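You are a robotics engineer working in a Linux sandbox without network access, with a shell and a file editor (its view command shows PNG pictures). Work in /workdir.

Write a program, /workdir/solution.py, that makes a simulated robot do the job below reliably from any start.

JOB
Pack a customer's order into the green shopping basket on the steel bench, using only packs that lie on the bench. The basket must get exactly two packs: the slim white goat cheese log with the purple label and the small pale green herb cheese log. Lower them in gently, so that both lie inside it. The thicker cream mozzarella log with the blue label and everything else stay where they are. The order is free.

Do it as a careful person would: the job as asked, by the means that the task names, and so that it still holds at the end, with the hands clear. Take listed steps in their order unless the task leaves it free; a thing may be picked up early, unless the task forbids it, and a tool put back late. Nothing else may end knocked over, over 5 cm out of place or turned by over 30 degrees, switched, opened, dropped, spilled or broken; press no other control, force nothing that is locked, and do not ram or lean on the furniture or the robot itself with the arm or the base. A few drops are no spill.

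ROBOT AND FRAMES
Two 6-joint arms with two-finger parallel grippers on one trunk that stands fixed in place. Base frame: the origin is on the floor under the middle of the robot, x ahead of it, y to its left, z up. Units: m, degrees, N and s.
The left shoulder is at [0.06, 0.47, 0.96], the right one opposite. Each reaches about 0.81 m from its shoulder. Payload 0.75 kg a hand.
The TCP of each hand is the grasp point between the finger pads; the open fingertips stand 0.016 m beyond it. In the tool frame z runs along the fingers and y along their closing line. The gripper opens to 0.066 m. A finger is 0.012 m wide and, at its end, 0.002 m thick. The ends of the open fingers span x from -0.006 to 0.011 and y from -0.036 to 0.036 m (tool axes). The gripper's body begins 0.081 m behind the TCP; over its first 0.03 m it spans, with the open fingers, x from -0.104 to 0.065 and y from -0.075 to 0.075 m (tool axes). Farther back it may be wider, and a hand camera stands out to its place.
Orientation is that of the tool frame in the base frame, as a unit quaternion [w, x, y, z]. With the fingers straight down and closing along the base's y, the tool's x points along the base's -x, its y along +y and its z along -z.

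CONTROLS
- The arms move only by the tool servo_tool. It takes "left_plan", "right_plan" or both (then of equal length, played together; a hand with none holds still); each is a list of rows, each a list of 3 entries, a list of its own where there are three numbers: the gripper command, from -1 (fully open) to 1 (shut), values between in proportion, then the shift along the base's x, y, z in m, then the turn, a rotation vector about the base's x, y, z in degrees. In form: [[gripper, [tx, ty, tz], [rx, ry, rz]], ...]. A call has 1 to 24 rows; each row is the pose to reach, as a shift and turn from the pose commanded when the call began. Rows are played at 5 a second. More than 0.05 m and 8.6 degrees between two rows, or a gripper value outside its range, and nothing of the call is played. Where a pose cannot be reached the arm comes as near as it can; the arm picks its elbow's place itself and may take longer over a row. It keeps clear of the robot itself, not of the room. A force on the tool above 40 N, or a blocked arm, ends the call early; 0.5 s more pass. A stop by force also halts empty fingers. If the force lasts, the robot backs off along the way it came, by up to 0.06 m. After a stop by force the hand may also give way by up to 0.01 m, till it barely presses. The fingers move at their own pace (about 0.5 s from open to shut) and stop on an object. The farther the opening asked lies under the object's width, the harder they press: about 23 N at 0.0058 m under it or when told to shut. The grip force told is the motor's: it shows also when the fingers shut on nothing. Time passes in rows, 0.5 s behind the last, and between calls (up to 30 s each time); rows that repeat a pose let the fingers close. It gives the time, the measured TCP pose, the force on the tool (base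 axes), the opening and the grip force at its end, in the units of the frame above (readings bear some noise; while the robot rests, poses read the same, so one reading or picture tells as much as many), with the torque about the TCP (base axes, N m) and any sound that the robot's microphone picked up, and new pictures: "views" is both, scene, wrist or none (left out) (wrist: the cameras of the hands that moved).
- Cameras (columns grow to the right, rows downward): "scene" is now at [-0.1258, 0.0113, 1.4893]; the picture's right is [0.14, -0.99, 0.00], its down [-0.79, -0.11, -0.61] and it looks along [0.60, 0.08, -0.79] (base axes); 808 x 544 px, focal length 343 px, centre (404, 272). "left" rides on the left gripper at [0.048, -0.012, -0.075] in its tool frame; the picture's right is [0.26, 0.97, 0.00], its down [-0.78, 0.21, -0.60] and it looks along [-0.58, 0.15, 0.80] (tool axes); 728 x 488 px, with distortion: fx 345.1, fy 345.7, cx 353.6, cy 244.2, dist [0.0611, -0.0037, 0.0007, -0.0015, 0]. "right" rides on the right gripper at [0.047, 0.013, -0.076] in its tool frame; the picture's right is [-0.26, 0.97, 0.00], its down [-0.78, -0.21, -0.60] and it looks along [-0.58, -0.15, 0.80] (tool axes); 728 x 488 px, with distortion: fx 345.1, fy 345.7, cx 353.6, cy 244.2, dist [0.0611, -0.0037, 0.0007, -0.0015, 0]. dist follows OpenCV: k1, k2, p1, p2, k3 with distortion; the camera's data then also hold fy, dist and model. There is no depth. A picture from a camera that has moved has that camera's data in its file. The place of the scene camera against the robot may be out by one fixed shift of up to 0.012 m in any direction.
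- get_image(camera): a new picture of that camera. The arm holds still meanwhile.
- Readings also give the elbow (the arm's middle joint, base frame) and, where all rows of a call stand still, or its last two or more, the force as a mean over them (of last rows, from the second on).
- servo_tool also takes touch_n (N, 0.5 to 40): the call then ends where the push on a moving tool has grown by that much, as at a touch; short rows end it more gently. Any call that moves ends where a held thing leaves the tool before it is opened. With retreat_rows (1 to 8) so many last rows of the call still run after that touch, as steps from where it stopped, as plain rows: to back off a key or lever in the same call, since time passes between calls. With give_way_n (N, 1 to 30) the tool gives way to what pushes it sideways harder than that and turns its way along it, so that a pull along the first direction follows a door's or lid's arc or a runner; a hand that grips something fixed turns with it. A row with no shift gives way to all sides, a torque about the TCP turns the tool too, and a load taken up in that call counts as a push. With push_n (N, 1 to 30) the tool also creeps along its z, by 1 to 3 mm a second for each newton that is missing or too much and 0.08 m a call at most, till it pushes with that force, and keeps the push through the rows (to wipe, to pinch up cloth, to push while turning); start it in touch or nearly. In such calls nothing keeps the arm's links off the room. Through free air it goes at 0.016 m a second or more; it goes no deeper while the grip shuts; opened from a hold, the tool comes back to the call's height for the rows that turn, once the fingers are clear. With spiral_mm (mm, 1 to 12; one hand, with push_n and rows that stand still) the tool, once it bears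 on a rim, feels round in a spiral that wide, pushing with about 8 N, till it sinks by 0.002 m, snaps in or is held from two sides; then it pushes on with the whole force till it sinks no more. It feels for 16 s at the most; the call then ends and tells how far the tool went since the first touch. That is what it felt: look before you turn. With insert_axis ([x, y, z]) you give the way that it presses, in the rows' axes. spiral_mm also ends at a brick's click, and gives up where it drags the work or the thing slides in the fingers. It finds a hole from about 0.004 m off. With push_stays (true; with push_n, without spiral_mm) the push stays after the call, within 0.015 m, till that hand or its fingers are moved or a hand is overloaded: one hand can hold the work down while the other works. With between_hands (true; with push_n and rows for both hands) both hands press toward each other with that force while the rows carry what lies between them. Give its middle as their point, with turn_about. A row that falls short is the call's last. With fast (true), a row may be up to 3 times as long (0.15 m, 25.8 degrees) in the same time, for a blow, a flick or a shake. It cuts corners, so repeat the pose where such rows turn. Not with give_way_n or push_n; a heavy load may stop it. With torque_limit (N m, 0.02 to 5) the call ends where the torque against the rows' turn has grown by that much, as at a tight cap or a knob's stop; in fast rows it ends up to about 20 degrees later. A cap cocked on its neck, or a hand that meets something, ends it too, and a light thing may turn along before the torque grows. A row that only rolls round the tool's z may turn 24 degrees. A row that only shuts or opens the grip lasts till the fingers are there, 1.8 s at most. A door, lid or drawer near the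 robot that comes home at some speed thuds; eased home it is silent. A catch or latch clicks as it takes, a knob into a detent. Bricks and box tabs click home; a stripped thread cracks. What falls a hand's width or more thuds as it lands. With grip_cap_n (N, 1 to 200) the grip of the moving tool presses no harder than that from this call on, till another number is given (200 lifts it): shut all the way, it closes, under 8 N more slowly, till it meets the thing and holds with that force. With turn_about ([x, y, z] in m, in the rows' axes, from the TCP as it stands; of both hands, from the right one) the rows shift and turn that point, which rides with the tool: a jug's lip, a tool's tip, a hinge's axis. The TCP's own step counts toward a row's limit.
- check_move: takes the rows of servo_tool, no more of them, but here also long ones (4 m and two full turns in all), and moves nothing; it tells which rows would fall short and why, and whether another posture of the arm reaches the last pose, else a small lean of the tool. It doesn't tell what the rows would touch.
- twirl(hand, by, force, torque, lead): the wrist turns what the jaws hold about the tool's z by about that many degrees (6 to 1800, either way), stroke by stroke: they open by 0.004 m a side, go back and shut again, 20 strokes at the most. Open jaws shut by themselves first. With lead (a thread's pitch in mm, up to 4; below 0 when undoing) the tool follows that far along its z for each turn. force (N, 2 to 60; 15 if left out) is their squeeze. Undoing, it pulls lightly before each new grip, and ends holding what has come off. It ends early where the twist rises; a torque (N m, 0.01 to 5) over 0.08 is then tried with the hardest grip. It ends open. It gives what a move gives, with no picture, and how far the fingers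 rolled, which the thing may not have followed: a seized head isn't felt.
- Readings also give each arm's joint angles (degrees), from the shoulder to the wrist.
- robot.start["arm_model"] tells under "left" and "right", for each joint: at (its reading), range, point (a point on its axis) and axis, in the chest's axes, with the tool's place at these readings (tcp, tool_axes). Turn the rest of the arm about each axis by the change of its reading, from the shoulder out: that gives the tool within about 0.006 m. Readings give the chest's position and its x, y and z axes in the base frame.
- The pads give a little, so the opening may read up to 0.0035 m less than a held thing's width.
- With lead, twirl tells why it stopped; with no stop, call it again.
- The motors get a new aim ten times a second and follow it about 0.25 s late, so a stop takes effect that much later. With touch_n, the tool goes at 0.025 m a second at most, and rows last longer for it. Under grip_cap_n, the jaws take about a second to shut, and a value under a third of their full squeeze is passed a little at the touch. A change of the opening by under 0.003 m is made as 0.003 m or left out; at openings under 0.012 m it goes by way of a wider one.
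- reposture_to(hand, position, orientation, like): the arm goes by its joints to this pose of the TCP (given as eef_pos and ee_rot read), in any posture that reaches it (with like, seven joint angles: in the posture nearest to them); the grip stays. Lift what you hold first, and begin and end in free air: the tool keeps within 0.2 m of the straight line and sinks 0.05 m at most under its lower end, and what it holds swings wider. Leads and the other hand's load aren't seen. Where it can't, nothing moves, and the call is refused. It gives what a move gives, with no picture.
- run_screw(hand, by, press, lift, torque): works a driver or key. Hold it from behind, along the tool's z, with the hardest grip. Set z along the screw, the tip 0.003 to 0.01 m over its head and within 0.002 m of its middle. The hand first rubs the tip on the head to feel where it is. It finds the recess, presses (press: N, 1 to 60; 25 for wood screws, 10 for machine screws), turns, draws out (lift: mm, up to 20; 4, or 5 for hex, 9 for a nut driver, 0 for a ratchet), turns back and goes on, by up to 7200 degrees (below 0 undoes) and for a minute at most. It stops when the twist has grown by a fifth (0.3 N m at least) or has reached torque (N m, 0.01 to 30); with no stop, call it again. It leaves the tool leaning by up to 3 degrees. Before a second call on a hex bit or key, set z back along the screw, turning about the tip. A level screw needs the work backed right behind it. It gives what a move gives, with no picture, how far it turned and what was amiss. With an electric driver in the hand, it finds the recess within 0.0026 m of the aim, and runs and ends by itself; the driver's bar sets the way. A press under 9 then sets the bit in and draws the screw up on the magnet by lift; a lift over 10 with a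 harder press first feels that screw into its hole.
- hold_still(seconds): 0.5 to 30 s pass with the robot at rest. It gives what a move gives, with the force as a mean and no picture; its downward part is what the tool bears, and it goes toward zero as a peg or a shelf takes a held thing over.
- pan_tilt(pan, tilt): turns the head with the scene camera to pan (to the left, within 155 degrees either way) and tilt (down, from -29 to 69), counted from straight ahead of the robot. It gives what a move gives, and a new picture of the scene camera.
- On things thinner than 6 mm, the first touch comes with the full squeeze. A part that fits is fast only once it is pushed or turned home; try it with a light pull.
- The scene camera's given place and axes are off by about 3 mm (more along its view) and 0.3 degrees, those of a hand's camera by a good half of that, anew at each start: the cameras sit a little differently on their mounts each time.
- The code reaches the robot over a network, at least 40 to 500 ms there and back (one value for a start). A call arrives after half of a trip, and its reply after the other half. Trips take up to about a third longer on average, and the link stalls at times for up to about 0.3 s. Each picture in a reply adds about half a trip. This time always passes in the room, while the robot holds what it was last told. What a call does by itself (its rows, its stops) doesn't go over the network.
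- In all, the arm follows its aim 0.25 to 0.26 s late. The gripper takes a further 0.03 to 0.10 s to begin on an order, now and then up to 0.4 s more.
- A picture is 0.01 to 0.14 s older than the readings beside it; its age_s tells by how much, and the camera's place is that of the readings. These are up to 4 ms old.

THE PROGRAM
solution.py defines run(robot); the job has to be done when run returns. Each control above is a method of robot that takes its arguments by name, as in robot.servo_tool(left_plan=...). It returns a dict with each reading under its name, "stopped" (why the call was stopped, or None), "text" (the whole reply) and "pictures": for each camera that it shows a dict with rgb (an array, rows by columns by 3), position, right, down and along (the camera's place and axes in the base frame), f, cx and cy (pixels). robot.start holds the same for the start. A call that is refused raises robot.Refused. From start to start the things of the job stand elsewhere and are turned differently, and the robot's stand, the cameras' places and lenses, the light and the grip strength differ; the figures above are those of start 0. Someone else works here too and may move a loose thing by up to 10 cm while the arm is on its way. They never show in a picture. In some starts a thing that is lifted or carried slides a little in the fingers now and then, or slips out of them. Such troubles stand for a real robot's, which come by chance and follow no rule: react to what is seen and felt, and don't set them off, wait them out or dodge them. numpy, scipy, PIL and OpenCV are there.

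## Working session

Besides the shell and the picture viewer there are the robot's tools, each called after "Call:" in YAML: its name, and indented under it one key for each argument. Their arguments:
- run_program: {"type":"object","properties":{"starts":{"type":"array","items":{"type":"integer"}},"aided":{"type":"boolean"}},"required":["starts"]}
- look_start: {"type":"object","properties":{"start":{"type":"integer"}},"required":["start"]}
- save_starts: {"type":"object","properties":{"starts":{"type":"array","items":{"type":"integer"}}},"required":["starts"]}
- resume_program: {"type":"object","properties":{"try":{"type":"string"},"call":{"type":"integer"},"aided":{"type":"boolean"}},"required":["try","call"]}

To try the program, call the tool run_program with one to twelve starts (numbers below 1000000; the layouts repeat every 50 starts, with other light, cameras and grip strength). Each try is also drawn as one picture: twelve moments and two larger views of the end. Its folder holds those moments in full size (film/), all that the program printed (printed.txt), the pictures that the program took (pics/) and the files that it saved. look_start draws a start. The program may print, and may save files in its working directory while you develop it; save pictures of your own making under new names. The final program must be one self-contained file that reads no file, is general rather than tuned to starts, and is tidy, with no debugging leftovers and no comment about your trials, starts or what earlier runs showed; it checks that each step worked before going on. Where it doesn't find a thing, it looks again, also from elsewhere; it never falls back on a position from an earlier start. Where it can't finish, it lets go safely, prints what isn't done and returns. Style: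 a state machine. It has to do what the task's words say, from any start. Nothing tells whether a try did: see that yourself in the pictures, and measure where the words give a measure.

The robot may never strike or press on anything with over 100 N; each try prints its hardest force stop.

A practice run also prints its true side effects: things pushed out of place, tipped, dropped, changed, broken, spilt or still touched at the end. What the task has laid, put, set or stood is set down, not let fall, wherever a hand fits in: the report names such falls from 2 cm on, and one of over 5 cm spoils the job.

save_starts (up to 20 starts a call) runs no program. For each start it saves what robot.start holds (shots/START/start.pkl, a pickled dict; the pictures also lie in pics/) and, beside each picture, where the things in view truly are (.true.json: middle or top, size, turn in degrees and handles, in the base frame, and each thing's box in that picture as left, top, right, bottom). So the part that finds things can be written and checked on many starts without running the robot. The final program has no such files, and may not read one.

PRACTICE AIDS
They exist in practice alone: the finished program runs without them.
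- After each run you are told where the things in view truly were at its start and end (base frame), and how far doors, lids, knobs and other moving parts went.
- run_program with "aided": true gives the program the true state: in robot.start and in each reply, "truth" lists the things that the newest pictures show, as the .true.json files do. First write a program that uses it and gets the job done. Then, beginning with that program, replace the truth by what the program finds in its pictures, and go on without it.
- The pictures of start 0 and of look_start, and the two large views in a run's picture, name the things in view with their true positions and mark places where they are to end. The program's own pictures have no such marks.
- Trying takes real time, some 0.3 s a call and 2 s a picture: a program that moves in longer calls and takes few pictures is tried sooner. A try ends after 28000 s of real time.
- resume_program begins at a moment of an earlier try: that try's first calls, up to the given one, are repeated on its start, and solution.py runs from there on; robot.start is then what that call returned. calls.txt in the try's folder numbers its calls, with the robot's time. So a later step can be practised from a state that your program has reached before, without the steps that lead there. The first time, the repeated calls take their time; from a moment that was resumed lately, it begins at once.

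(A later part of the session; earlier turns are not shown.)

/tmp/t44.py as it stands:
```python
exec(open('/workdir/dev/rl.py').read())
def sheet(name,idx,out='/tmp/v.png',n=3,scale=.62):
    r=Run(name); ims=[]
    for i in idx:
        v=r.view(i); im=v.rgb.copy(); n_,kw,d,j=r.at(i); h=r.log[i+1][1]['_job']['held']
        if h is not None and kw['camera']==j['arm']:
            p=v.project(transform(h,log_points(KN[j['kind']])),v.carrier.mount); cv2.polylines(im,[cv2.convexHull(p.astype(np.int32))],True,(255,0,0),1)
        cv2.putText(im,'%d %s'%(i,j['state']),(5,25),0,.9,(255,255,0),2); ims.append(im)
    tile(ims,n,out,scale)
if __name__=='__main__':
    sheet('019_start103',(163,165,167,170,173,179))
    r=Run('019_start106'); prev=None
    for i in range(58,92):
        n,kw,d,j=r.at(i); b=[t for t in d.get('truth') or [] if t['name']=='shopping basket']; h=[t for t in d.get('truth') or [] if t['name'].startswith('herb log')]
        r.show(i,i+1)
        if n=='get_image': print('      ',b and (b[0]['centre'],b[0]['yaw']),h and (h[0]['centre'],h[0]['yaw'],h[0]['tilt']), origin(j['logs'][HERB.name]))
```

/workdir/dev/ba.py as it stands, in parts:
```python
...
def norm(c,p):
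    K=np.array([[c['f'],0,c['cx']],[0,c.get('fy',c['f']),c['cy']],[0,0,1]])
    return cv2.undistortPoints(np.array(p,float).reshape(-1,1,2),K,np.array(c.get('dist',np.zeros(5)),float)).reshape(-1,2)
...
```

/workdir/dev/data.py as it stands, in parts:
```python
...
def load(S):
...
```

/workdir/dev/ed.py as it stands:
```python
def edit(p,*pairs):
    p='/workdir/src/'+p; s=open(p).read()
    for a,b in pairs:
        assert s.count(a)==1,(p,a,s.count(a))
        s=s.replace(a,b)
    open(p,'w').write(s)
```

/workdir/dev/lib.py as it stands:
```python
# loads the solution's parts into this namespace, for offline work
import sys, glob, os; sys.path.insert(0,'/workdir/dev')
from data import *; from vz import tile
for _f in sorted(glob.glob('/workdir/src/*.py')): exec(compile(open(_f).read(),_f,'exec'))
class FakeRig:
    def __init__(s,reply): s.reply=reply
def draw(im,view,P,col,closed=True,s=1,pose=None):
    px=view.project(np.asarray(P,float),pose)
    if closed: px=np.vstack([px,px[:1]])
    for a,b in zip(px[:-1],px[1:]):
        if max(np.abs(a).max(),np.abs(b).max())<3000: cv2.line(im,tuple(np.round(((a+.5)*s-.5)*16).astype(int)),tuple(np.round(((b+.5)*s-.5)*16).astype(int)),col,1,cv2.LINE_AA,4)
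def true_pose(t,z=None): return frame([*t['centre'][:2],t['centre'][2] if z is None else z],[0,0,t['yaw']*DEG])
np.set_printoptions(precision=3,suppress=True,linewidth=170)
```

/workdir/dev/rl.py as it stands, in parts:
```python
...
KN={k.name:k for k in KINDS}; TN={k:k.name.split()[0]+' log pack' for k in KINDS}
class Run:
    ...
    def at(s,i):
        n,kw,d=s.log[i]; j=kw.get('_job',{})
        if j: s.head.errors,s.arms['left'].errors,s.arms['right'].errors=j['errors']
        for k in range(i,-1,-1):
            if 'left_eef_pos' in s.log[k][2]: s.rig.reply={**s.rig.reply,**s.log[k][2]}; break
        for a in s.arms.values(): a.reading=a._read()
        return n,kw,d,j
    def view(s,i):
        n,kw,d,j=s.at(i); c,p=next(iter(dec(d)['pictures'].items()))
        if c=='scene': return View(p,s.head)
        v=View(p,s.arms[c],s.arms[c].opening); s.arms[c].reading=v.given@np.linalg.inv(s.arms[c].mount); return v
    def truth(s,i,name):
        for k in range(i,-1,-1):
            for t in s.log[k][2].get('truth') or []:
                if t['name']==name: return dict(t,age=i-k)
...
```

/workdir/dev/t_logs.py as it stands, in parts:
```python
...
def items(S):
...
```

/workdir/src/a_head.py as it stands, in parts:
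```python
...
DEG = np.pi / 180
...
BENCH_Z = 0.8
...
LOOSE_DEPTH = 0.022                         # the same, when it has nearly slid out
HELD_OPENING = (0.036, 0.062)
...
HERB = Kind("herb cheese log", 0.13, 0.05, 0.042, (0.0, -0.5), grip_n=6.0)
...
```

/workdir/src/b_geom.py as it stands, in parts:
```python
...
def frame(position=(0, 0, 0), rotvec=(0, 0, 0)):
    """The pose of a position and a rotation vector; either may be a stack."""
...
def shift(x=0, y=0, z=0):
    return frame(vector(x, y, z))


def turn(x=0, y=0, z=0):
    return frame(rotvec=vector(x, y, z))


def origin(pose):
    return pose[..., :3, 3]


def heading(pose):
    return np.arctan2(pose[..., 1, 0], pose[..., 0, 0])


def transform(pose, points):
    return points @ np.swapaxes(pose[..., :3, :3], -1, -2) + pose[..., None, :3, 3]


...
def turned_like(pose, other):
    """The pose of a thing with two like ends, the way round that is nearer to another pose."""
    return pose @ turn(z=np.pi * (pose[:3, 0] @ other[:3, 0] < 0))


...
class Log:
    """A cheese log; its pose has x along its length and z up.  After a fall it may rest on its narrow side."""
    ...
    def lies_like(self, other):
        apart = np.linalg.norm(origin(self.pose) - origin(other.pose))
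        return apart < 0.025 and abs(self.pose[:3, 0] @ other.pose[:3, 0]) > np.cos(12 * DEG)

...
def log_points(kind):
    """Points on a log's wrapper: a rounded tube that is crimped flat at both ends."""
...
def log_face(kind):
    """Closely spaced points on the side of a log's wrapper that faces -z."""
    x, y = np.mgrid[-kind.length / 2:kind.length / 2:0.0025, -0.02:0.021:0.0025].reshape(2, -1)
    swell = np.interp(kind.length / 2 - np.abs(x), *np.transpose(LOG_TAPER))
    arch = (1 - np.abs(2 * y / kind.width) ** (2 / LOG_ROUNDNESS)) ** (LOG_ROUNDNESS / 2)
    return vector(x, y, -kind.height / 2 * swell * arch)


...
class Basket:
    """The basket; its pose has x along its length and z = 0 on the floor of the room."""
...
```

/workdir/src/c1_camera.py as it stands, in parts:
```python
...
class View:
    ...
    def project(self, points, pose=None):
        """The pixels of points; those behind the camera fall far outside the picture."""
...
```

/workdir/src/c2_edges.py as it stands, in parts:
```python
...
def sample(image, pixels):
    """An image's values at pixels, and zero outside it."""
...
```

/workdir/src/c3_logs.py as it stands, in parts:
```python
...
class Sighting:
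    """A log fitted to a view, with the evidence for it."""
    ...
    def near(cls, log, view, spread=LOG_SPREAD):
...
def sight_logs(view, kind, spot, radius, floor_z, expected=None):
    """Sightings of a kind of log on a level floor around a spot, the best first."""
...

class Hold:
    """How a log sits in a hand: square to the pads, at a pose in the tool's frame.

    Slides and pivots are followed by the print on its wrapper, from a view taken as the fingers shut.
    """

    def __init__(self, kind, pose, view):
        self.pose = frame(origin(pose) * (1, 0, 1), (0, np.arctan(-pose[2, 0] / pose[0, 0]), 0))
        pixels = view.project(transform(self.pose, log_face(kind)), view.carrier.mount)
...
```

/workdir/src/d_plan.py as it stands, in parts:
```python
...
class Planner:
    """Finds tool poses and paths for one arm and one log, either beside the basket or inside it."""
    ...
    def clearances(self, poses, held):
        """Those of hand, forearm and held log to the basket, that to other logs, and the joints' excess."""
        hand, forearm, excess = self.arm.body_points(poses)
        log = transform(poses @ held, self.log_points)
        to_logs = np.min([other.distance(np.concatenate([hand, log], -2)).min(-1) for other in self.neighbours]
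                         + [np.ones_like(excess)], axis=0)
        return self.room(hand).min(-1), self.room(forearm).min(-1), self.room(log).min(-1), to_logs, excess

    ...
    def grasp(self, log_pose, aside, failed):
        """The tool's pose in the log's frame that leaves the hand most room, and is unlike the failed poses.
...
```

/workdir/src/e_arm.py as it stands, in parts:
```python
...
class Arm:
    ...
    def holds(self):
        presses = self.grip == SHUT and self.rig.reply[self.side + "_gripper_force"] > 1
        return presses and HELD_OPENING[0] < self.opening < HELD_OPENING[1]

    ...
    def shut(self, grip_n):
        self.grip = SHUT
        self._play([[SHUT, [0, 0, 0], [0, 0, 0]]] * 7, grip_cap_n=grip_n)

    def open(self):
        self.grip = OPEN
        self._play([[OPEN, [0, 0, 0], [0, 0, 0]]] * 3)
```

```bash
cd /workdir && cat > /tmp/t49.py <<'E'
exec(open('/workdir/dev/rl.py').read())
from multiprocessing import Pool
C=pickle.load(open('/tmp/grasps.pkl','rb'))
nrm=Hold._normalised
def one(c):
    r=Run(c['name']); i=c['idx'][0]; j=r.log[i][1]['_job']; k=KN[j['kind']]; s=np.sign(j['logs'][k.name][:3,0]@j['target'][:3,0])
    V=[r.view(i) for i in c['idx']]; L=Log(k,j['logs'][k.name]); P=[]
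    for i in c['idx']:
        Q=turned_like(r.log[i+1][1]['_job']['logs'][k.name],L.pose); P.append(Q@shift(x=(origin(L.pose)-origin(Q))@Q[:3,0]))
    face=log_face(k)*(1,1,-1); px=V[0].project(transform(P[0],face)); sh=sample(V[0].usable,px)>.99; pts=face[sh]; m=nrm(sample(V[0].marks,px[sh])); out=[]
    for v,p in zip(V[1:],P[1:]):
        x,y=np.mgrid[-.1:.1001:.002,-.004:.0041:.002]
        lk=(nrm(sample(v.marks,v.project(transform(p@shift(x.ravel(),y.ravel()),pts))))@m).reshape(x.shape).max(1); xs=x[:,0]
        b=lk.argmax(); out.append((xs[b]*s*1e3,lk[b],lk[np.abs(xs-xs[b])>.02].max()))
    return out
if __name__=='__main__':
    A=np.array(Pool(2).map(one,C)); print('shift mean',A[...,0].mean(0),'sd',A[...,0].std(0),'like pct',np.percentile(A[...,1],(0,5,50),axis=0).T,'rival',np.percentile(A[...,2],(50,95,100),axis=0).T)
    for c,a in zip(C,A):
        if np.abs(a[:,0]).max()>4 or (a[:,1]-a[:,2]).min()<.2: print(c['name'],c['k'],c['idx'],'lean%.0f'%c['lean'],a.ravel())
E
python3 /tmp/t49.py
```

```text
shift mean [0.073 0.22 ] sd [0.488 0.625] like pct [[0.521 0.653 0.797]
 [0.442 0.591 0.728]] rival [[0.358 0.505 0.564]
 [0.341 0.476 0.526]]
016_start51 g [84, 86, 89] lean0 [-0.     0.645  0.552 -0.     0.615  0.526]
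016_start53 h [62, 64, 67] lean6 [0.    0.732 0.448 0.    0.626 0.469]
019_start101 g [126, 128, 131] lean0 [-0.     0.665  0.432 -0.     0.516  0.412]
019_start67 g [109, 111, 114] lean0 [-0.     0.521  0.328 -0.     0.442  0.316]
```

```bash
cd /workdir && cat > /tmp/t50.py <<'E'
exec(open('/workdir/dev/rl.py').read())
from multiprocessing import Pool
C=pickle.load(open('/tmp/grasps.pkl','rb'))
nrm=Hold._normalised
def source(r,i,k):
    P=r.log[i][1]['_job']['logs'][k.name]
    for a in range(i-1,0,-1):
        n,kw,d=r.log[a]; j=kw['_job']
        if n=='get_image' and j['state']=='SEARCH' and not (k.name in j['logs'] and np.allclose(j['logs'][k.name],P)): return a
def one(c):
    r=Run(c['name']); i=c['idx'][0]; j=r.log[i][1]['_job']; k=KN[j['kind']]; s=np.sign(j['logs'][k.name][:3,0]@j['target'][:3,0])
    a=source(r,i,k); V=[r.view(i) for i in [a]+c['idx']]; L=Log(k,j['logs'][k.name]); P=[L.pose]
    for i in c['idx']:
        Q=turned_like(r.log[i+1][1]['_job']['logs'][k.name],L.pose); P.append(Q@shift(x=(origin(L.pose)-origin(Q))@Q[:3,0]))
    face=log_face(k)*(1,1,-1); px=V[0].project(transform(P[0],face)); sh=sample(V[0].usable,px)>.99; pts=face[sh]; m=nrm(sample(V[0].marks,px[sh])); out=[]
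    for v,p in zip(V[1:],P[1:]):
        x,y=np.mgrid[-.1:.1001:.002,-.004:.0041:.002]
        lk=(nrm(sample(v.marks,v.project(transform(p@shift(x.ravel(),y.ravel()),pts))))@m).reshape(x.shape).max(1); xs=x[:,0]
        b=lk.argmax(); out.append((xs[b]*s*1e3,lk[b],lk[np.abs(xs-xs[b])>.02].max()))
    return out
if __name__=='__main__':
    A=np.array(Pool(2).map(one,C)); print('shift mean',A[...,0].mean(0),'sd',A[...,0].std(0),'like pct',np.percentile(A[...,1],(0,5,50),axis=0).T,'rival',np.percentile(A[...,2],(50,95,100),axis=0).T)
    for c,a in zip(C,A):
        if np.abs(a[:,0]).max()>8 or (a[0,1]-a[0,2]).min()<.15: print(c['name'],c['k'],c['idx'],'lean%.0f'%c['lean'],a.ravel())
E
python3 /tmp/t50.py
```

```text
shift mean [-0.268 -3.366 -3.927] sd [ 6.006 16.622 18.833] like pct [[0.423 0.487 0.644]
 [0.245 0.38  0.492]
 [0.232 0.355 0.457]] rival [[0.39  0.563 0.682]
 [0.339 0.467 0.57 ]
 [0.318 0.448 0.601]]
014_start5 h [48, 50, 53] lean0 [  0.      0.526   0.441 -38.      0.321   0.302 -32.      0.297   0.267]
014_start5 g [84, 86, 89] lean0 [  2.      0.558   0.402   2.      0.399   0.33  -10.      0.414   0.336]
014_start8 h [48, 50, 53] lean0 [ -0.      0.563   0.419 -84.      0.493   0.405 -88.      0.488   0.391]
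016_start52 h [48, 50, 53] leannan [2.    0.605 0.53  4.    0.532 0.412 4.    0.492 0.377]
016_start52 g [85, 87, 90] lean0 [ 0.     0.642  0.505 -8.     0.587  0.464 -8.     0.543  0.426]
016_start53 h [84, 86, 89] lean5 [  0.      0.516   0.421 -24.      0.38    0.336 -24.      0.376   0.305]
016_start55 h [48, 50, 53] lean0 [  0.      0.423   0.285   4.      0.245   0.211 -34.      0.232   0.188]
016_start55 g [84, 86, 89] lean0 [  4.      0.458   0.355 -42.      0.338   0.332  -8.      0.361   0.354]
016_start56 h [48, 50, 53] lean10 [-0.     0.764  0.682  2.     0.645  0.57  -0.     0.622  0.601]
016_start58 h [48, 50, 53] lean0 [ -0.      0.59    0.405 -96.      0.458   0.417 -90.      0.483   0.409]
016_start58 g [84, 86, 89] lean0 [ 2.     0.485  0.356 -2.     0.408  0.21  -6.     0.454  0.247]
016_start59 g [84, 86, 89] lean0 [-24.      0.543   0.535   2.      0.491   0.467   2.      0.479   0.42 ]
016_start61 h [48, 50, 53] lean0 [ 2.     0.595  0.463 -0.     0.463  0.357 -0.     0.455  0.258]
017_start102 h [144, 146, 149] lean0 [-0.     0.647  0.458 28.     0.44   0.409 28.     0.43   0.368]
017_start102 g [257, 259, 262] lean0 [2.    0.616 0.487 2.    0.479 0.371 4.    0.452 0.35 ]
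017_start109 g [160, 162, 165] leannan [-46.      0.617   0.484 -46.      0.56    0.465 -46.      0.517   0.491]
019_start111 h [48, 50, 53] lean0 [-0.     0.549  0.446 -0.     0.415  0.361 -4.     0.401  0.286]
019_start67 g [109, 111, 114] lean0 [-0.     0.817  0.363 -2.     0.399  0.353 32.     0.348  0.345]
019_start68 h [63, 65, 68] lean0 [ -2.      0.916   0.426  -4.      0.51    0.403 -84.      0.444   0.423]
019_start69 g [84, 86, 89] lean0 [-6.     0.556  0.504 -6.     0.527  0.407 -6.     0.469  0.348]
019_start69 g [109, 111, 114] lean0 [ 2.     0.581  0.448 -6.     0.437  0.383 -6.     0.429  0.358]
```

```bash
cd /workdir && cat > /tmp/t51.py <<'E'
exec(open('/workdir/dev/rl.py').read())
from multiprocessing import Pool
import time
C=pickle.load(open('/tmp/grasps.pkl','rb'))
OFF=(0,-.06,-.04,.04,.06,.09)
def one(c):
    r=Run(c['name']); i=c['idx'][0]; j=r.log[i][1]['_job']; k=KN[j['kind']]; P=j['logs'][k.name]; s=np.sign(P[:3,0]@j['target'][:3,0])
    v=r.view(i); out=[]; info=''
    for o in OFF:
        L=Log(k,P@shift(x=s*o)); S=sight_logs(v,k,origin(L.pose),.06,BENCH_Z,L); out.append(bool(S) and S[0].log.lies_like(L))
        if o==0:
            al=lambda q:s*(P[:3,0]@(origin(q.log.pose)-origin(P)))*1e3
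            riv=[q for q in S if abs(al(q))>18][:1]
            info=' '.join('[%.2f %s %.0f]'%(q.rating,'E' if q.log.on_edge else 'f',al(q)) for q in S[:1]+riv); margin=S[0].rating-(riv[0].rating if riv else -.02) if S else 0
    if not out[0] or any(out[1:]) or margin<.03 or S and S[0].log.on_edge: print(c['name'],c['k'],c['idx'],'lean%.0f'%c['lean'],np.array(out)*1,info,flush=True)
    return out
if __name__=='__main__':
    t=time.time(); A=np.array(Pool(2).map(one,C)); print(OFF,A.mean(0),time.time()-t)
    r=Run('019_start103')
    for i in (84,87,95,102,105,128,135,138,152):
        v=r.view(i); L=Log(HERB,r.log[i][1]['_job']['logs'][HERB.name]); S=sight_logs(v,HERB,origin(L.pose),.22 if r.log[i][1]['_job']['state']=='SEARCH' else .06,BENCH_Z,L)
        print(i,[(np.round((origin(q.log.pose)[:2]-(.433,-.337))*1e3),q.log.on_edge,round(q.rating,2),round(q.pale,2),round(q.own,3)) for q in S[:2]])
E
python3 /tmp/t51.py
```

```text
016_start50 g [181, 183, 186] lean0 [1 0 0 0 0 0] [0.12 f 4] [0.09 f 50]
014_start6 h [62, 64, 67] lean10 [1 0 0 0 0 0] [0.12 f 2] [0.09 f 30]
016_start54 h [62, 64, 67] lean17 [1 0 0 0 0 0] [0.08 f 9] [0.07 f 36]
016_start57 g [98, 100, 103] lean5 [1 0 0 0 0 1] [0.14 f 1] [0.08 f 22]
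016_start58 h [48, 50, 53] lean0 [1 0 0 0 0 1] [0.16 f -0] [0.09 f 52]
019_start103 h [152, 154, 157] lean35 [1 0 1 0 0 0] [0.04 f 4] [0.02 E -21]
018_start63 g [126, 128, 131] lean5 [1 0 0 0 0 1] [0.14 f -0] [0.11 f 44]
019_start68 h [63, 65, 68] lean0 [1 0 0 0 0 1] [0.16 f -3] [0.07 f 47]
019_start68 g [99, 101, 104] lean0 [1 0 0 0 0 0] [0.01 f 1]
019_start69 h [48, 50, 53] lean0 [1 0 0 0 0 1] [0.15 f 1] [0.08 f 53]
(0, -0.06, -0.04, 0.04, 0.06, 0.09) [1.    0.    0.012 0.    0.    0.061] 142.2924861907959
84 [(array([-0., -2.]), True, np.float64(0.09), np.float64(0.89), np.float64(0.088))]
87 [(array([-1., -5.]), True, np.float64(0.13), np.float64(0.9), np.float64(0.084)), (array([-1.,  0.]), True, np.float64(0.1), np.float64(0.89), np.float64(0.086))]
95 [(array([ 1., -2.]), True, np.float64(0.04), np.float64(0.82), np.float64(0.163)), (array([  1., -11.]), True, np.float64(0.03), np.float64(0.83), np.float64(0.153))]
102 [(array([ 0., -9.]), True, np.float64(0.02), np.float64(0.88), np.float64(0.1)), (array([-0.,  3.]), True, np.float64(0.0), np.float64(0.88), np.float64(0.103))]
105 [(array([-1.,  0.]), True, np.float64(0.1), np.float64(0.89), np.float64(0.086)), (array([-1.,  2.]), True, np.float64(0.09), np.float64(0.9), np.float64(0.082))]
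128 [(array([-0.,  5.]), True, np.float64(0.01), np.float64(0.8), np.float64(0.18))]
135 [(array([  1., -11.]), True, np.float64(0.03), np.float64(0.86), np.float64(0.109)), (array([ 0., -4.]), True, np.float64(0.02), np.float64(0.87), np.float64(0.105))]
138 [(array([-1., -0.]), True, np.float64(0.09), np.float64(0.9), np.float64(0.084)), (array([-1.,  0.]), True, np.float64(0.09), np.float64(0.89), np.float64(0.085))]
152 [(array([ 2., 13.]), False, np.float64(0.04), np.float64(0.83), np.float64(0.101)), (array([ 1., -8.]), True, np.float64(0.03), np.float64(0.85), np.float64(0.128))]
```

```bash
cd /workdir && cat > /tmp/t52.py <<'E'
exec(open('/workdir/dev/rl.py').read())
from multiprocessing import Pool
C=pickle.load(open('/tmp/grasps.pkl','rb'))
TP=[((0,.05),(.016,.65),(.034,1)),((0,.05),(.016,.8),(.03,1)),((0,.05),(.012,.65),(.024,1)),((0,.05),(.014,.85),(.024,1)),((0,.05),(.018,.9),(.03,1)),((0,.05),(.01,.75),(.02,1))]
def source(r,i,k):
    P=r.log[i][1]['_job']['logs'][k.name]
    for a in range(i-1,0,-1):
        n,kw,d=r.log[a]; j=kw['_job']
        if n=='get_image' and j['state']=='SEARCH' and not (k.name in j['logs'] and np.allclose(j['logs'][k.name],P)): return a
def taper(t):
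    global LOG_TAPER
    LOG_TAPER=t; log_points.cache_clear()
def one(c):
    r=Run(c['name']); i=c['idx'][0]; j=r.log[i][1]['_job']; k=KN[j['kind']]; P=j['logs'][k.name]; s=np.sign(P[:3,0]@j['target'][:3,0])
    V=[r.view(i) for i in [source(r,i,k)]+c['idx']]; out=[]
    for t in TP:
        taper(t); L=Log(k,P,c['tilt']==90); row=[]
        for v in V:
            S=Sighting.near(L,v); L=S.log; row.append((s*(P[:3,0]@(origin(L.pose)-origin(P)))*1e3,S.outline))
        out.append(row)
    return out
if __name__=='__main__':
    A=np.array(Pool(2).map(one,C)); K=np.array([c['k'] for c in C])
    for n,t in enumerate(TP):
        print(t)
        for k in 'hg':
            a=A[K==k,n]; d=a[:,1:,0]-a[:,:1,0]; print('  ',k,'drift',d.mean(0),'sd',d.std(0),'outline',a[...,1].mean(0),'min',a[...,1].min(0))
        taper(t); r=Run('019_start103'); print('   edge',[round(Sighting.near(Log(HERB,frame((.433,-.337,.821),(0,0,-84*DEG)),True),r.view(i)).outline,2) for i in (84,87,95,102,105,128,135,138,152,154,157)])
E
python3 /tmp/t52.py | sed 's/np.float64//g'
```

```text
((0, 0.05), (0.016, 0.65), (0.034, 1))
   h drift [ 1.378 -0.061 -1.887] sd [2.914 3.914 4.49 ] outline [0.45  0.445 0.447 0.442] min [0.328 0.362 0.343 0.353]
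   g drift [ 0.339  0.113 -1.363] sd [1.87  2.327 2.128] outline [0.459 0.456 0.454 0.454] min [0.379 0.315 0.406 0.407]
   edge [(0.38), (0.43), (0.35), (0.41), (0.43), (0.34), (0.33), (0.41), (0.36), (0.34), (0.34)]
((0, 0.05), (0.016, 0.8), (0.03, 1))
   h drift [ 1.358  0.065 -1.437] sd [2.908 3.834 4.034] outline [0.45  0.445 0.442 0.433] min [0.326 0.359 0.338 0.322]
   g drift [ 0.422  0.061 -0.434] sd [1.859 2.331 2.203] outline [0.46  0.456 0.454 0.442] min [0.378 0.312 0.407 0.397]
   edge [(0.39), (0.44), (0.36), (0.37), (0.43), (0.33), (0.37), (0.42), (0.36), (0.36), (0.36)]
((0, 0.05), (0.012, 0.65), (0.024, 1))
   h drift [ 1.414  0.112 -1.15 ] sd [2.817 3.762 3.709] outline [0.45  0.443 0.446 0.432] min [0.325 0.359 0.357 0.335]
   g drift [0.426 0.222 0.456] sd [1.85  2.288 2.146] outline [0.46  0.454 0.452 0.439] min [0.379 0.319 0.414 0.374]
   edge [(0.41), (0.42), (0.36), (0.38), (0.44), (0.33), (0.39), (0.42), (0.36), (0.36), (0.37)]
((0, 0.05), (0.014, 0.85), (0.024, 1))
   h drift [1.443 0.746 0.516] sd [2.85  3.446 3.564] outline [0.449 0.443 0.437 0.432] min [0.323 0.364 0.329 0.35 ]
   g drift [0.444 1.659 2.32 ] sd [1.849 2.092 2.331] outline [0.46  0.454 0.444 0.393] min [0.379 0.322 0.385 0.36 ]
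   edge [(0.41), (0.42), (0.37), (0.38), (0.43), (0.33), (0.4), (0.41), (0.36), (0.36), (0.38)]
((0, 0.05), (0.018, 0.9), (0.03, 1))
   h drift [ 1.398  0.161 -1.326] sd [2.878 3.783 3.847] outline [0.45  0.442 0.444 0.435] min [0.324 0.342 0.341 0.336]
   g drift [ 0.442 -0.058 -0.067] sd [1.856 2.343 2.212] outline [0.46  0.455 0.452 0.424] min [0.377 0.317 0.405 0.369]
   edge [(0.39), (0.43), (0.36), (0.38), (0.43), (0.34), (0.38), (0.42), (0.36), (0.36), (0.37)]
((0, 0.05), (0.01, 0.75), (0.02, 1))
   h drift [1.502 2.048 1.931] sd [2.899 3.308 3.586] outline [0.449 0.443 0.435 0.417] min [0.325 0.337 0.331 0.337]
   g drift [0.453 3.127 3.759] sd [1.814 2.158 2.364] outline [0.46  0.453 0.427 0.382] min [0.379 0.321 0.362 0.358]
   edge [(0.39), (0.44), (0.43), (0.44), (0.44), (0.34), (0.47), (0.42), (0.4), (0.36), (0.38)]
```

```bash
cd /workdir && python3 - <<'E'
exec(open('dev/ed.py').read())
edit('a_head.py',("((0, 0.05), (0.016, 0.65), (0.034, 1))","((0, 0.05), (0.012, 0.65), (0.024, 1))"))
s=open('src/c3_logs.py').read(); a=s.index('class Hold:')
s=s[:a]+'''class Print:
    """The print on the side of a log's wrapper that faces -z, as one view shows it."""

    def __init__(self, kind, pose, view):
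        pixels = view.project(transform(pose, log_face(kind)))
        shown = sample(view.usable, pixels) > 0.99
        self.points, self.marks = log_face(kind)[shown], self._marks(view, pixels[shown])

    @staticmethod
    def _marks(view, pixels):
        marks = sample(view.marks, pixels)
        marks = marks - marks.mean(-1, keepdims=True)
        return marks / (np.linalg.norm(marks, axis=-1, keepdims=True) + 1e-6)

    def likeness(self, poses, view):
        """How well another view shows the same print, for each pose of the log."""
        return self._marks(view, view.project(transform(poses, self.points))) @ self.marks

    def stays_at(self, pose, view):
        """Whether another view shows the print at a pose, rather than farther along the log."""
        along, across = np.mgrid[-0.1:0.101:0.002, -0.004:0.005:0.002].reshape(2, -1)
        return abs(along[self.likeness(pose @ shift(along, across), view).argmax()]) < 0.015


class Hold:
    """How a log sits in a hand: square to the pads, at a pose in the tool's frame.

    Slides and pivots are followed by the print on its wrapper, from a view taken as the fingers shut.
    """

    def __init__(self, kind, pose, view):
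        self.pose = frame(origin(pose) * (1, 0, 1), (0, np.arctan(-pose[2, 0] / pose[0, 0]), 0))
        self.print = Print(kind, self._tool(view) @ self.pose, view)
        self.lost = False

    @staticmethod
    def _tool(view):
        return view.pose @ np.linalg.inv(view.carrier.mount)

    def update(self, view):
        pose = self.pose
        for steps in 0.002 * np.mgrid[-4:5, -12:14, -6:7], 0.0007 * np.mgrid[-3:4, -3:4, -3:4]:
            x, z, pivot = steps.reshape(3, -1)
            poses = shift(x, 0, z) @ turn(y=25 * pivot) @ pose
            likeness = self.print.likeness(self._tool(view) @ poses, view)
            best = np.argmax(likeness - 20 * (x * x + pivot * pivot) - 10 * z * z)
            pose = poses[best]
        self.likeness = likeness[best]
        self.lost = likeness[best] < 0.3
        if not self.lost:
            self.pose = pose

    @property
    def loose(self):
        return self.lost or self.pose[2, 3] > LOOSE_DEPTH
'''
open('src/c3_logs.py','w').write(s)
E
cat > /tmp/t53.py <<'E'
exec(open('/workdir/dev/rl.py').read())
from multiprocessing import Pool
def one(name):
    r=Run(name); out=[]; H={}
    for i in range(1,len(r.log)-1):
        n,kw,d,j=r.at(i); nj=r.log[i+1][1]['_job']
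        if n!='get_image' or kw['camera']=='scene': continue
        k=KN[j['kind']]; c=kw['camera']
        if j['state']=='GRASP' and 'grip_cap_n' in r.log[i-1][1] and nj['held'] is not None: H={c:Hold(k,nj['held'],r.view(i))}; first=True
        elif j['state']=='HAND_OVER' and c!=j['arm'] and nj['arm']==c: H={c:Hold(k,nj['held'],r.view(i))}
        elif c in H and c==j['arm'] and j['held'] is not None:
            v=r.view(i)
            if not HELD_OPENING[0]<v.opening<HELD_OPENING[1]: continue
            h=H[c]; h.update(v); t=r.truth(i,TN[k]); L=r.arms[c].pose@h.pose
            out.append((name,i,j['state'],k.name[0],h.likeness,np.degrees(np.arccos(min(abs(L[2,2]),1))),min(t['tilt'],180-t['tilt']),h.pose[2,3]*1e3,t['age']))
    return out
if __name__=='__main__':
    names=[os.path.basename(x) for p in ('014','016','017','018','019') for x in sorted(glob.glob('/workdir/runs/%s_*'%p))]
    O=sum(Pool(2).map(one,names),[]); pickle.dump(O,open('/tmp/holds.pkl','wb'))
    lk=np.array([o[4] for o in O]); print(len(O),np.percentile(lk,(0,2,5,10,25,50)))
    for o in O:
        if o[4]<.5 or abs(o[5]-o[6])>10: print('%s %d %s %s like %.2f tilt est %.0f true %d depth %.0f age %d'%o)
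E
python3 /tmp/t53.py
```

```text
393 [0.118 0.345 0.47  0.566 0.653 0.756]
016_start50 108 CARRY h like 0.44 tilt est 12 true 14 depth 3 age 0
016_start53 122 LIFT h like 0.80 tilt est 14 true 0 depth 6 age 0
016_start53 124 LIFT h like 0.83 tilt est 15 true 0 depth 6 age 0
016_start53 127 CARRY h like 0.59 tilt est 2 true 14 depth 5 age 0
016_start53 135 RELEASE h like 0.46 tilt est 7 true 7 depth -5 age 0
016_start54 88 RELEASE h like 0.37 tilt est 2 true 4 depth 0 age 0
016_start56 74 RELEASE h like 0.50 tilt est 4 true 3 depth 4 age 0
016_start61 66 CARRY h like 0.47 tilt est 3 true 3 depth 2 age 0
016_start61 104 HAND_OVER g like 0.47 tilt est 90 true 90 depth 3 age 0
016_start61 114 HAND_OVER g like 0.45 tilt est 90 true 90 depth 3 age 0
017_start102 110 LIFT h like 0.48 tilt est 2 true 1 depth 1 age 0
018_start62 118 LIFT h like 0.77 tilt est 16 true 1 depth 8 age 0
018_start62 120 LIFT h like 0.78 tilt est 20 true 2 depth 8 age 0
018_start62 124 CARRY h like 0.68 tilt est 10 true 23 depth 7 age 0
018_start62 127 LOWER h like 0.64 tilt est 3 true 14 depth 7 age 0
018_start62 132 RELEASE h like 0.39 tilt est 4 true 6 depth 28 age 0
019_start100 75 LIFT h like 0.34 tilt est 15 true 27 depth 13 age 0
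019_start100 77 LIFT h like 0.27 tilt est 17 true 28 depth 13 age 0
019_start100 80 CARRY h like 0.38 tilt est 43 true 15 depth 7 age 0
019_start100 83 LOWER h like 0.35 tilt est 28 true 12 depth 17 age 0
019_start100 88 RELEASE h like 0.34 tilt est 27 true 11 depth 21 age 0
019_start103 165 LIFT h like 0.38 tilt est 11 true 88 depth 3 age 0
019_start103 167 LIFT h like 0.13 tilt est 11 true 85 depth 3 age 0
019_start103 170 CARRY h like 0.12 tilt est 17 true 88 depth 3 age 0
019_start103 173 LOWER h like 0.19 tilt est 1 true 89 depth 3 age 0
019_start103 179 RELEASE h like 0.14 tilt est 2 true 89 depth 3 age 0
019_start106 75 LIFT h like 0.50 tilt est 14 true 48 depth -6 age 0
019_start106 77 LIFT h like 0.45 tilt est 12 true 53 depth 1 age 0
019_start106 80 CARRY h like 0.47 tilt est 21 true 24 depth -1 age 0
019_start106 83 LOWER h like 0.26 tilt est 29 true 27 depth -1 age 0
019_start106 88 RELEASE h like 0.47 tilt est 44 true 13 depth 33 age 0
019_start111 103 HAND_OVER g like 0.44 tilt est 89 true 90 depth 7 age 0
019_start111 113 HAND_OVER g like 0.41 tilt est 89 true 90 depth 6 age 0
```

```bash
cd /workdir && cat > /tmp/t54.py <<'E'
exec(open('/workdir/dev/rl.py').read())
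for name,i in (('019_start100',62),('019_start106',62),('018_start62',105),('019_start103',95),('019_start103',128),('019_start103',152),('016_start53',62),('016_start54',62),('014_start6',62)):
    r=Run(name); n,kw,d,j=r.at(i); k=KN[j['kind']]; L=j['logs'][k.name]; B=Basket(j['basket']); arm=r.arms[j['arm']]
    P=Planner(arm,k,B.room_outside,[Log(KN[a],b) for a,b in j['logs'].items() if a!=k.name]); out=[]
    g0=np.linalg.inv(L)@j['target']
    for g in (g0,P.grasp(L,0,[]),P.grasp(L,0,[shift(z=5)])):
        c=P.clearances(L@g,np.linalg.inv(g)); out.append('p%3.0f r%3.0f h%3.0f f%3.0f l%3.0f'%(np.arcsin(g[0,2])/DEG,np.arcsin(g[2,1])/DEG,c[0]*1e3,c[1]*1e3,c[3]*1e3))
    print(name,i,origin(L)[:2],'%.0f'%(heading(L)/DEG),'basket',origin(B.pose)[:2],'%.0f'%(heading(B.pose)/DEG),' | '.join(out))
E
python3 /tmp/t54.py
```

```text
019_start100 62 [ 0.495 -0.356] 149 basket [ 0.531 -0.032] 0 p-40 r -9 h 96 f 98 l 47 | p -0 r  0 h116 f128 l 37 | p-40 r -9 h 96 f 98 l 47
019_start106 62 [ 0.45  -0.199] 38 basket [ 0.436 -0.021] 0 p 30 r 12 h 16 f 73 l 86 | p 30 r 12 h 16 f 73 l 86 | p 30 r 12 h 16 f 73 l 86
018_start62 105 [ 0.49  -0.362] 84 basket [ 0.476 -0.018] 90 p -0 r 18 h 86 f 74 l 28 | p  0 r  0 h 45 f 84 l 28 | p  0 r-18 h 41 f 74 l 28
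019_start103 95 [ 0.435 -0.327] 95 basket [ 0.423 -0.073] 90 p 15 r  0 h 21 f 46 l 67 | p 15 r  0 h 21 f 46 l 67 | p 15 r  0 h 21 f 46 l 67
019_start103 128 [ 0.434 -0.33 ] 95 basket [ 0.423 -0.073] 90 p 30 r -3 h 19 f100 l 77 | p 15 r  0 h 24 f 49 l 63 | p 15 r  0 h 24 f 49 l 63
019_start103 152 [ 0.435 -0.328] 95 basket [ 0.423 -0.073] 90 p 35 r  3 h 50 f114 l 29 | p 15 r  0 h 21 f 46 l 67 | p 15 r  0 h 21 f 46 l 67
016_start53 62 [ 0.484 -0.346] 104 basket [ 0.424 -0.074] 90 p  5 r  3 h 24 f 33 l 78 | p  5 r  3 h 24 f 33 l 78 | p -0 r 18 h 22 f 26 l 77
016_start54 62 [ 0.421 -0.287] 155 basket [ 0.477 -0.021] 90 p 15 r -9 h 17 f 56 l 77 | p 20 r -6 h 16 f 54 l 77 | p 20 r -6 h 16 f 54 l 77
014_start6 62 [ 0.402 -0.256] 35 basket [ 0.434 -0.021] 1 p 10 r  0 h 38 f 57 l 69 | p 10 r  0 h 38 f 57 l 69 | p 10 r  0 h 38 f 57 l 69
```

```bash
cd /workdir && python3 - <<'E'
exec(open('dev/ed.py').read())
edit('c3_logs.py',
('''    """How a log sits in a hand: square to the pads, at a pose in the tool's frame.
''','''    """How a log sits in a hand: at a pose in the tool's frame, with its length along the pads.
'''),
('''        self.pose = frame(origin(pose) * (1, 0, 1), (0, np.arctan(-pose[2, 0] / pose[0, 0]), 0))
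''','''        pitch, roll = np.arctan(-pose[2, 0] / pose[0, 0]), -np.arcsin(pose[1, 2] * np.sign(pose[2, 2]))
        self.pose = frame(origin(pose) * (1, 0, 1), (0, pitch, 0)) @ turn(x=roll)
'''),
('''        for steps in 0.002 * np.mgrid[-4:5, -12:14, -6:7], 0.0007 * np.mgrid[-3:4, -3:4, -3:4]:
''','''        for steps in 0.002 * np.mgrid[-4:5, -12:14, -22:23:2], 0.0007 * np.mgrid[-3:4, -3:4, -4:5]:
'''))
s=open('/tmp/t53.py').read()
s=s.replace("H={c:Hold(k,nj['held'],r.view(i))}; first=True","v=r.view(i); H={c:Hold(k,np.linalg.inv(r.arms[c].pose)@j['logs'][k.name],v)}")
open('/tmp/t53.py','w').write(s)
E
time python3 /tmp/t53.py
```

```text
393 [0.128 0.347 0.469 0.566 0.651 0.755]
016_start50 108 CARRY h like 0.48 tilt est 14 true 14 depth 2 age 0
016_start53 135 RELEASE h like 0.48 tilt est 16 true 7 depth -2 age 0
016_start54 88 RELEASE h like 0.41 tilt est 11 true 4 depth -0 age 0
016_start56 74 RELEASE h like 0.49 tilt est 3 true 3 depth 4 age 0
016_start61 66 CARRY h like 0.47 tilt est 3 true 3 depth 2 age 0
016_start61 104 HAND_OVER g like 0.47 tilt est 89 true 90 depth 3 age 0
016_start61 114 HAND_OVER g like 0.45 tilt est 89 true 90 depth 3 age 0
017_start102 110 LIFT h like 0.49 tilt est 2 true 1 depth 1 age 0
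018_start62 132 RELEASE h like 0.39 tilt est 15 true 6 depth 3 age 0
019_start100 75 LIFT h like 0.33 tilt est 15 true 27 depth 12 age 0
019_start100 77 LIFT h like 0.27 tilt est 15 true 28 depth 12 age 0
019_start100 80 CARRY h like 0.33 tilt est 48 true 15 depth 10 age 0
019_start100 83 LOWER h like 0.35 tilt est 32 true 12 depth 20 age 0
019_start100 88 RELEASE h like 0.32 tilt est 30 true 11 depth 22 age 0
019_start103 165 LIFT h like 0.38 tilt est 10 true 88 depth 3 age 0
019_start103 167 LIFT h like 0.25 tilt est 9 true 85 depth 3 age 0
019_start103 170 CARRY h like 0.13 tilt est 18 true 88 depth 3 age 0
019_start103 173 LOWER h like 0.19 tilt est 2 true 89 depth 3 age 0
019_start103 179 RELEASE h like 0.22 tilt est 2 true 89 depth 3 age 0
019_start106 75 LIFT h like 0.52 tilt est 7 true 48 depth -7 age 0
019_start106 77 LIFT h like 0.46 tilt est 6 true 53 depth 3 age 0
019_start106 80 CARRY h like 0.44 tilt est 22 true 24 depth 0 age 0
019_start106 83 LOWER h like 0.37 tilt est 69 true 27 depth 40 age 0
019_start106 88 RELEASE h like 0.43 tilt est 45 true 13 depth 51 age 0
019_start111 103 HAND_OVER g like 0.44 tilt est 89 true 90 depth 7 age 0
019_start111 113 HAND_OVER g like 0.41 tilt est 89 true 90 depth 7 age 0
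real	1m58.246s
user	3m4.209s
sys	0m38.295s
```

```bash
cd /workdir && python3 - <<'E'
exec(open('/tmp/t44.py').read().split("if __name__")[0])
sheet('019_start106',(73,75,77,80),'/tmp/a.png',4,.48); sheet('019_start100',(73,75,77,80),'/tmp/b.png',4,.48); sheet('019_start101',(101,103,105,108),'/tmp/c.png',4,.48)
cv2.imwrite('/tmp/v.png',np.vstack([cv2.imread('/tmp/%s.png'%x) for x in 'abc']))
E
```

```text
(no output)
```

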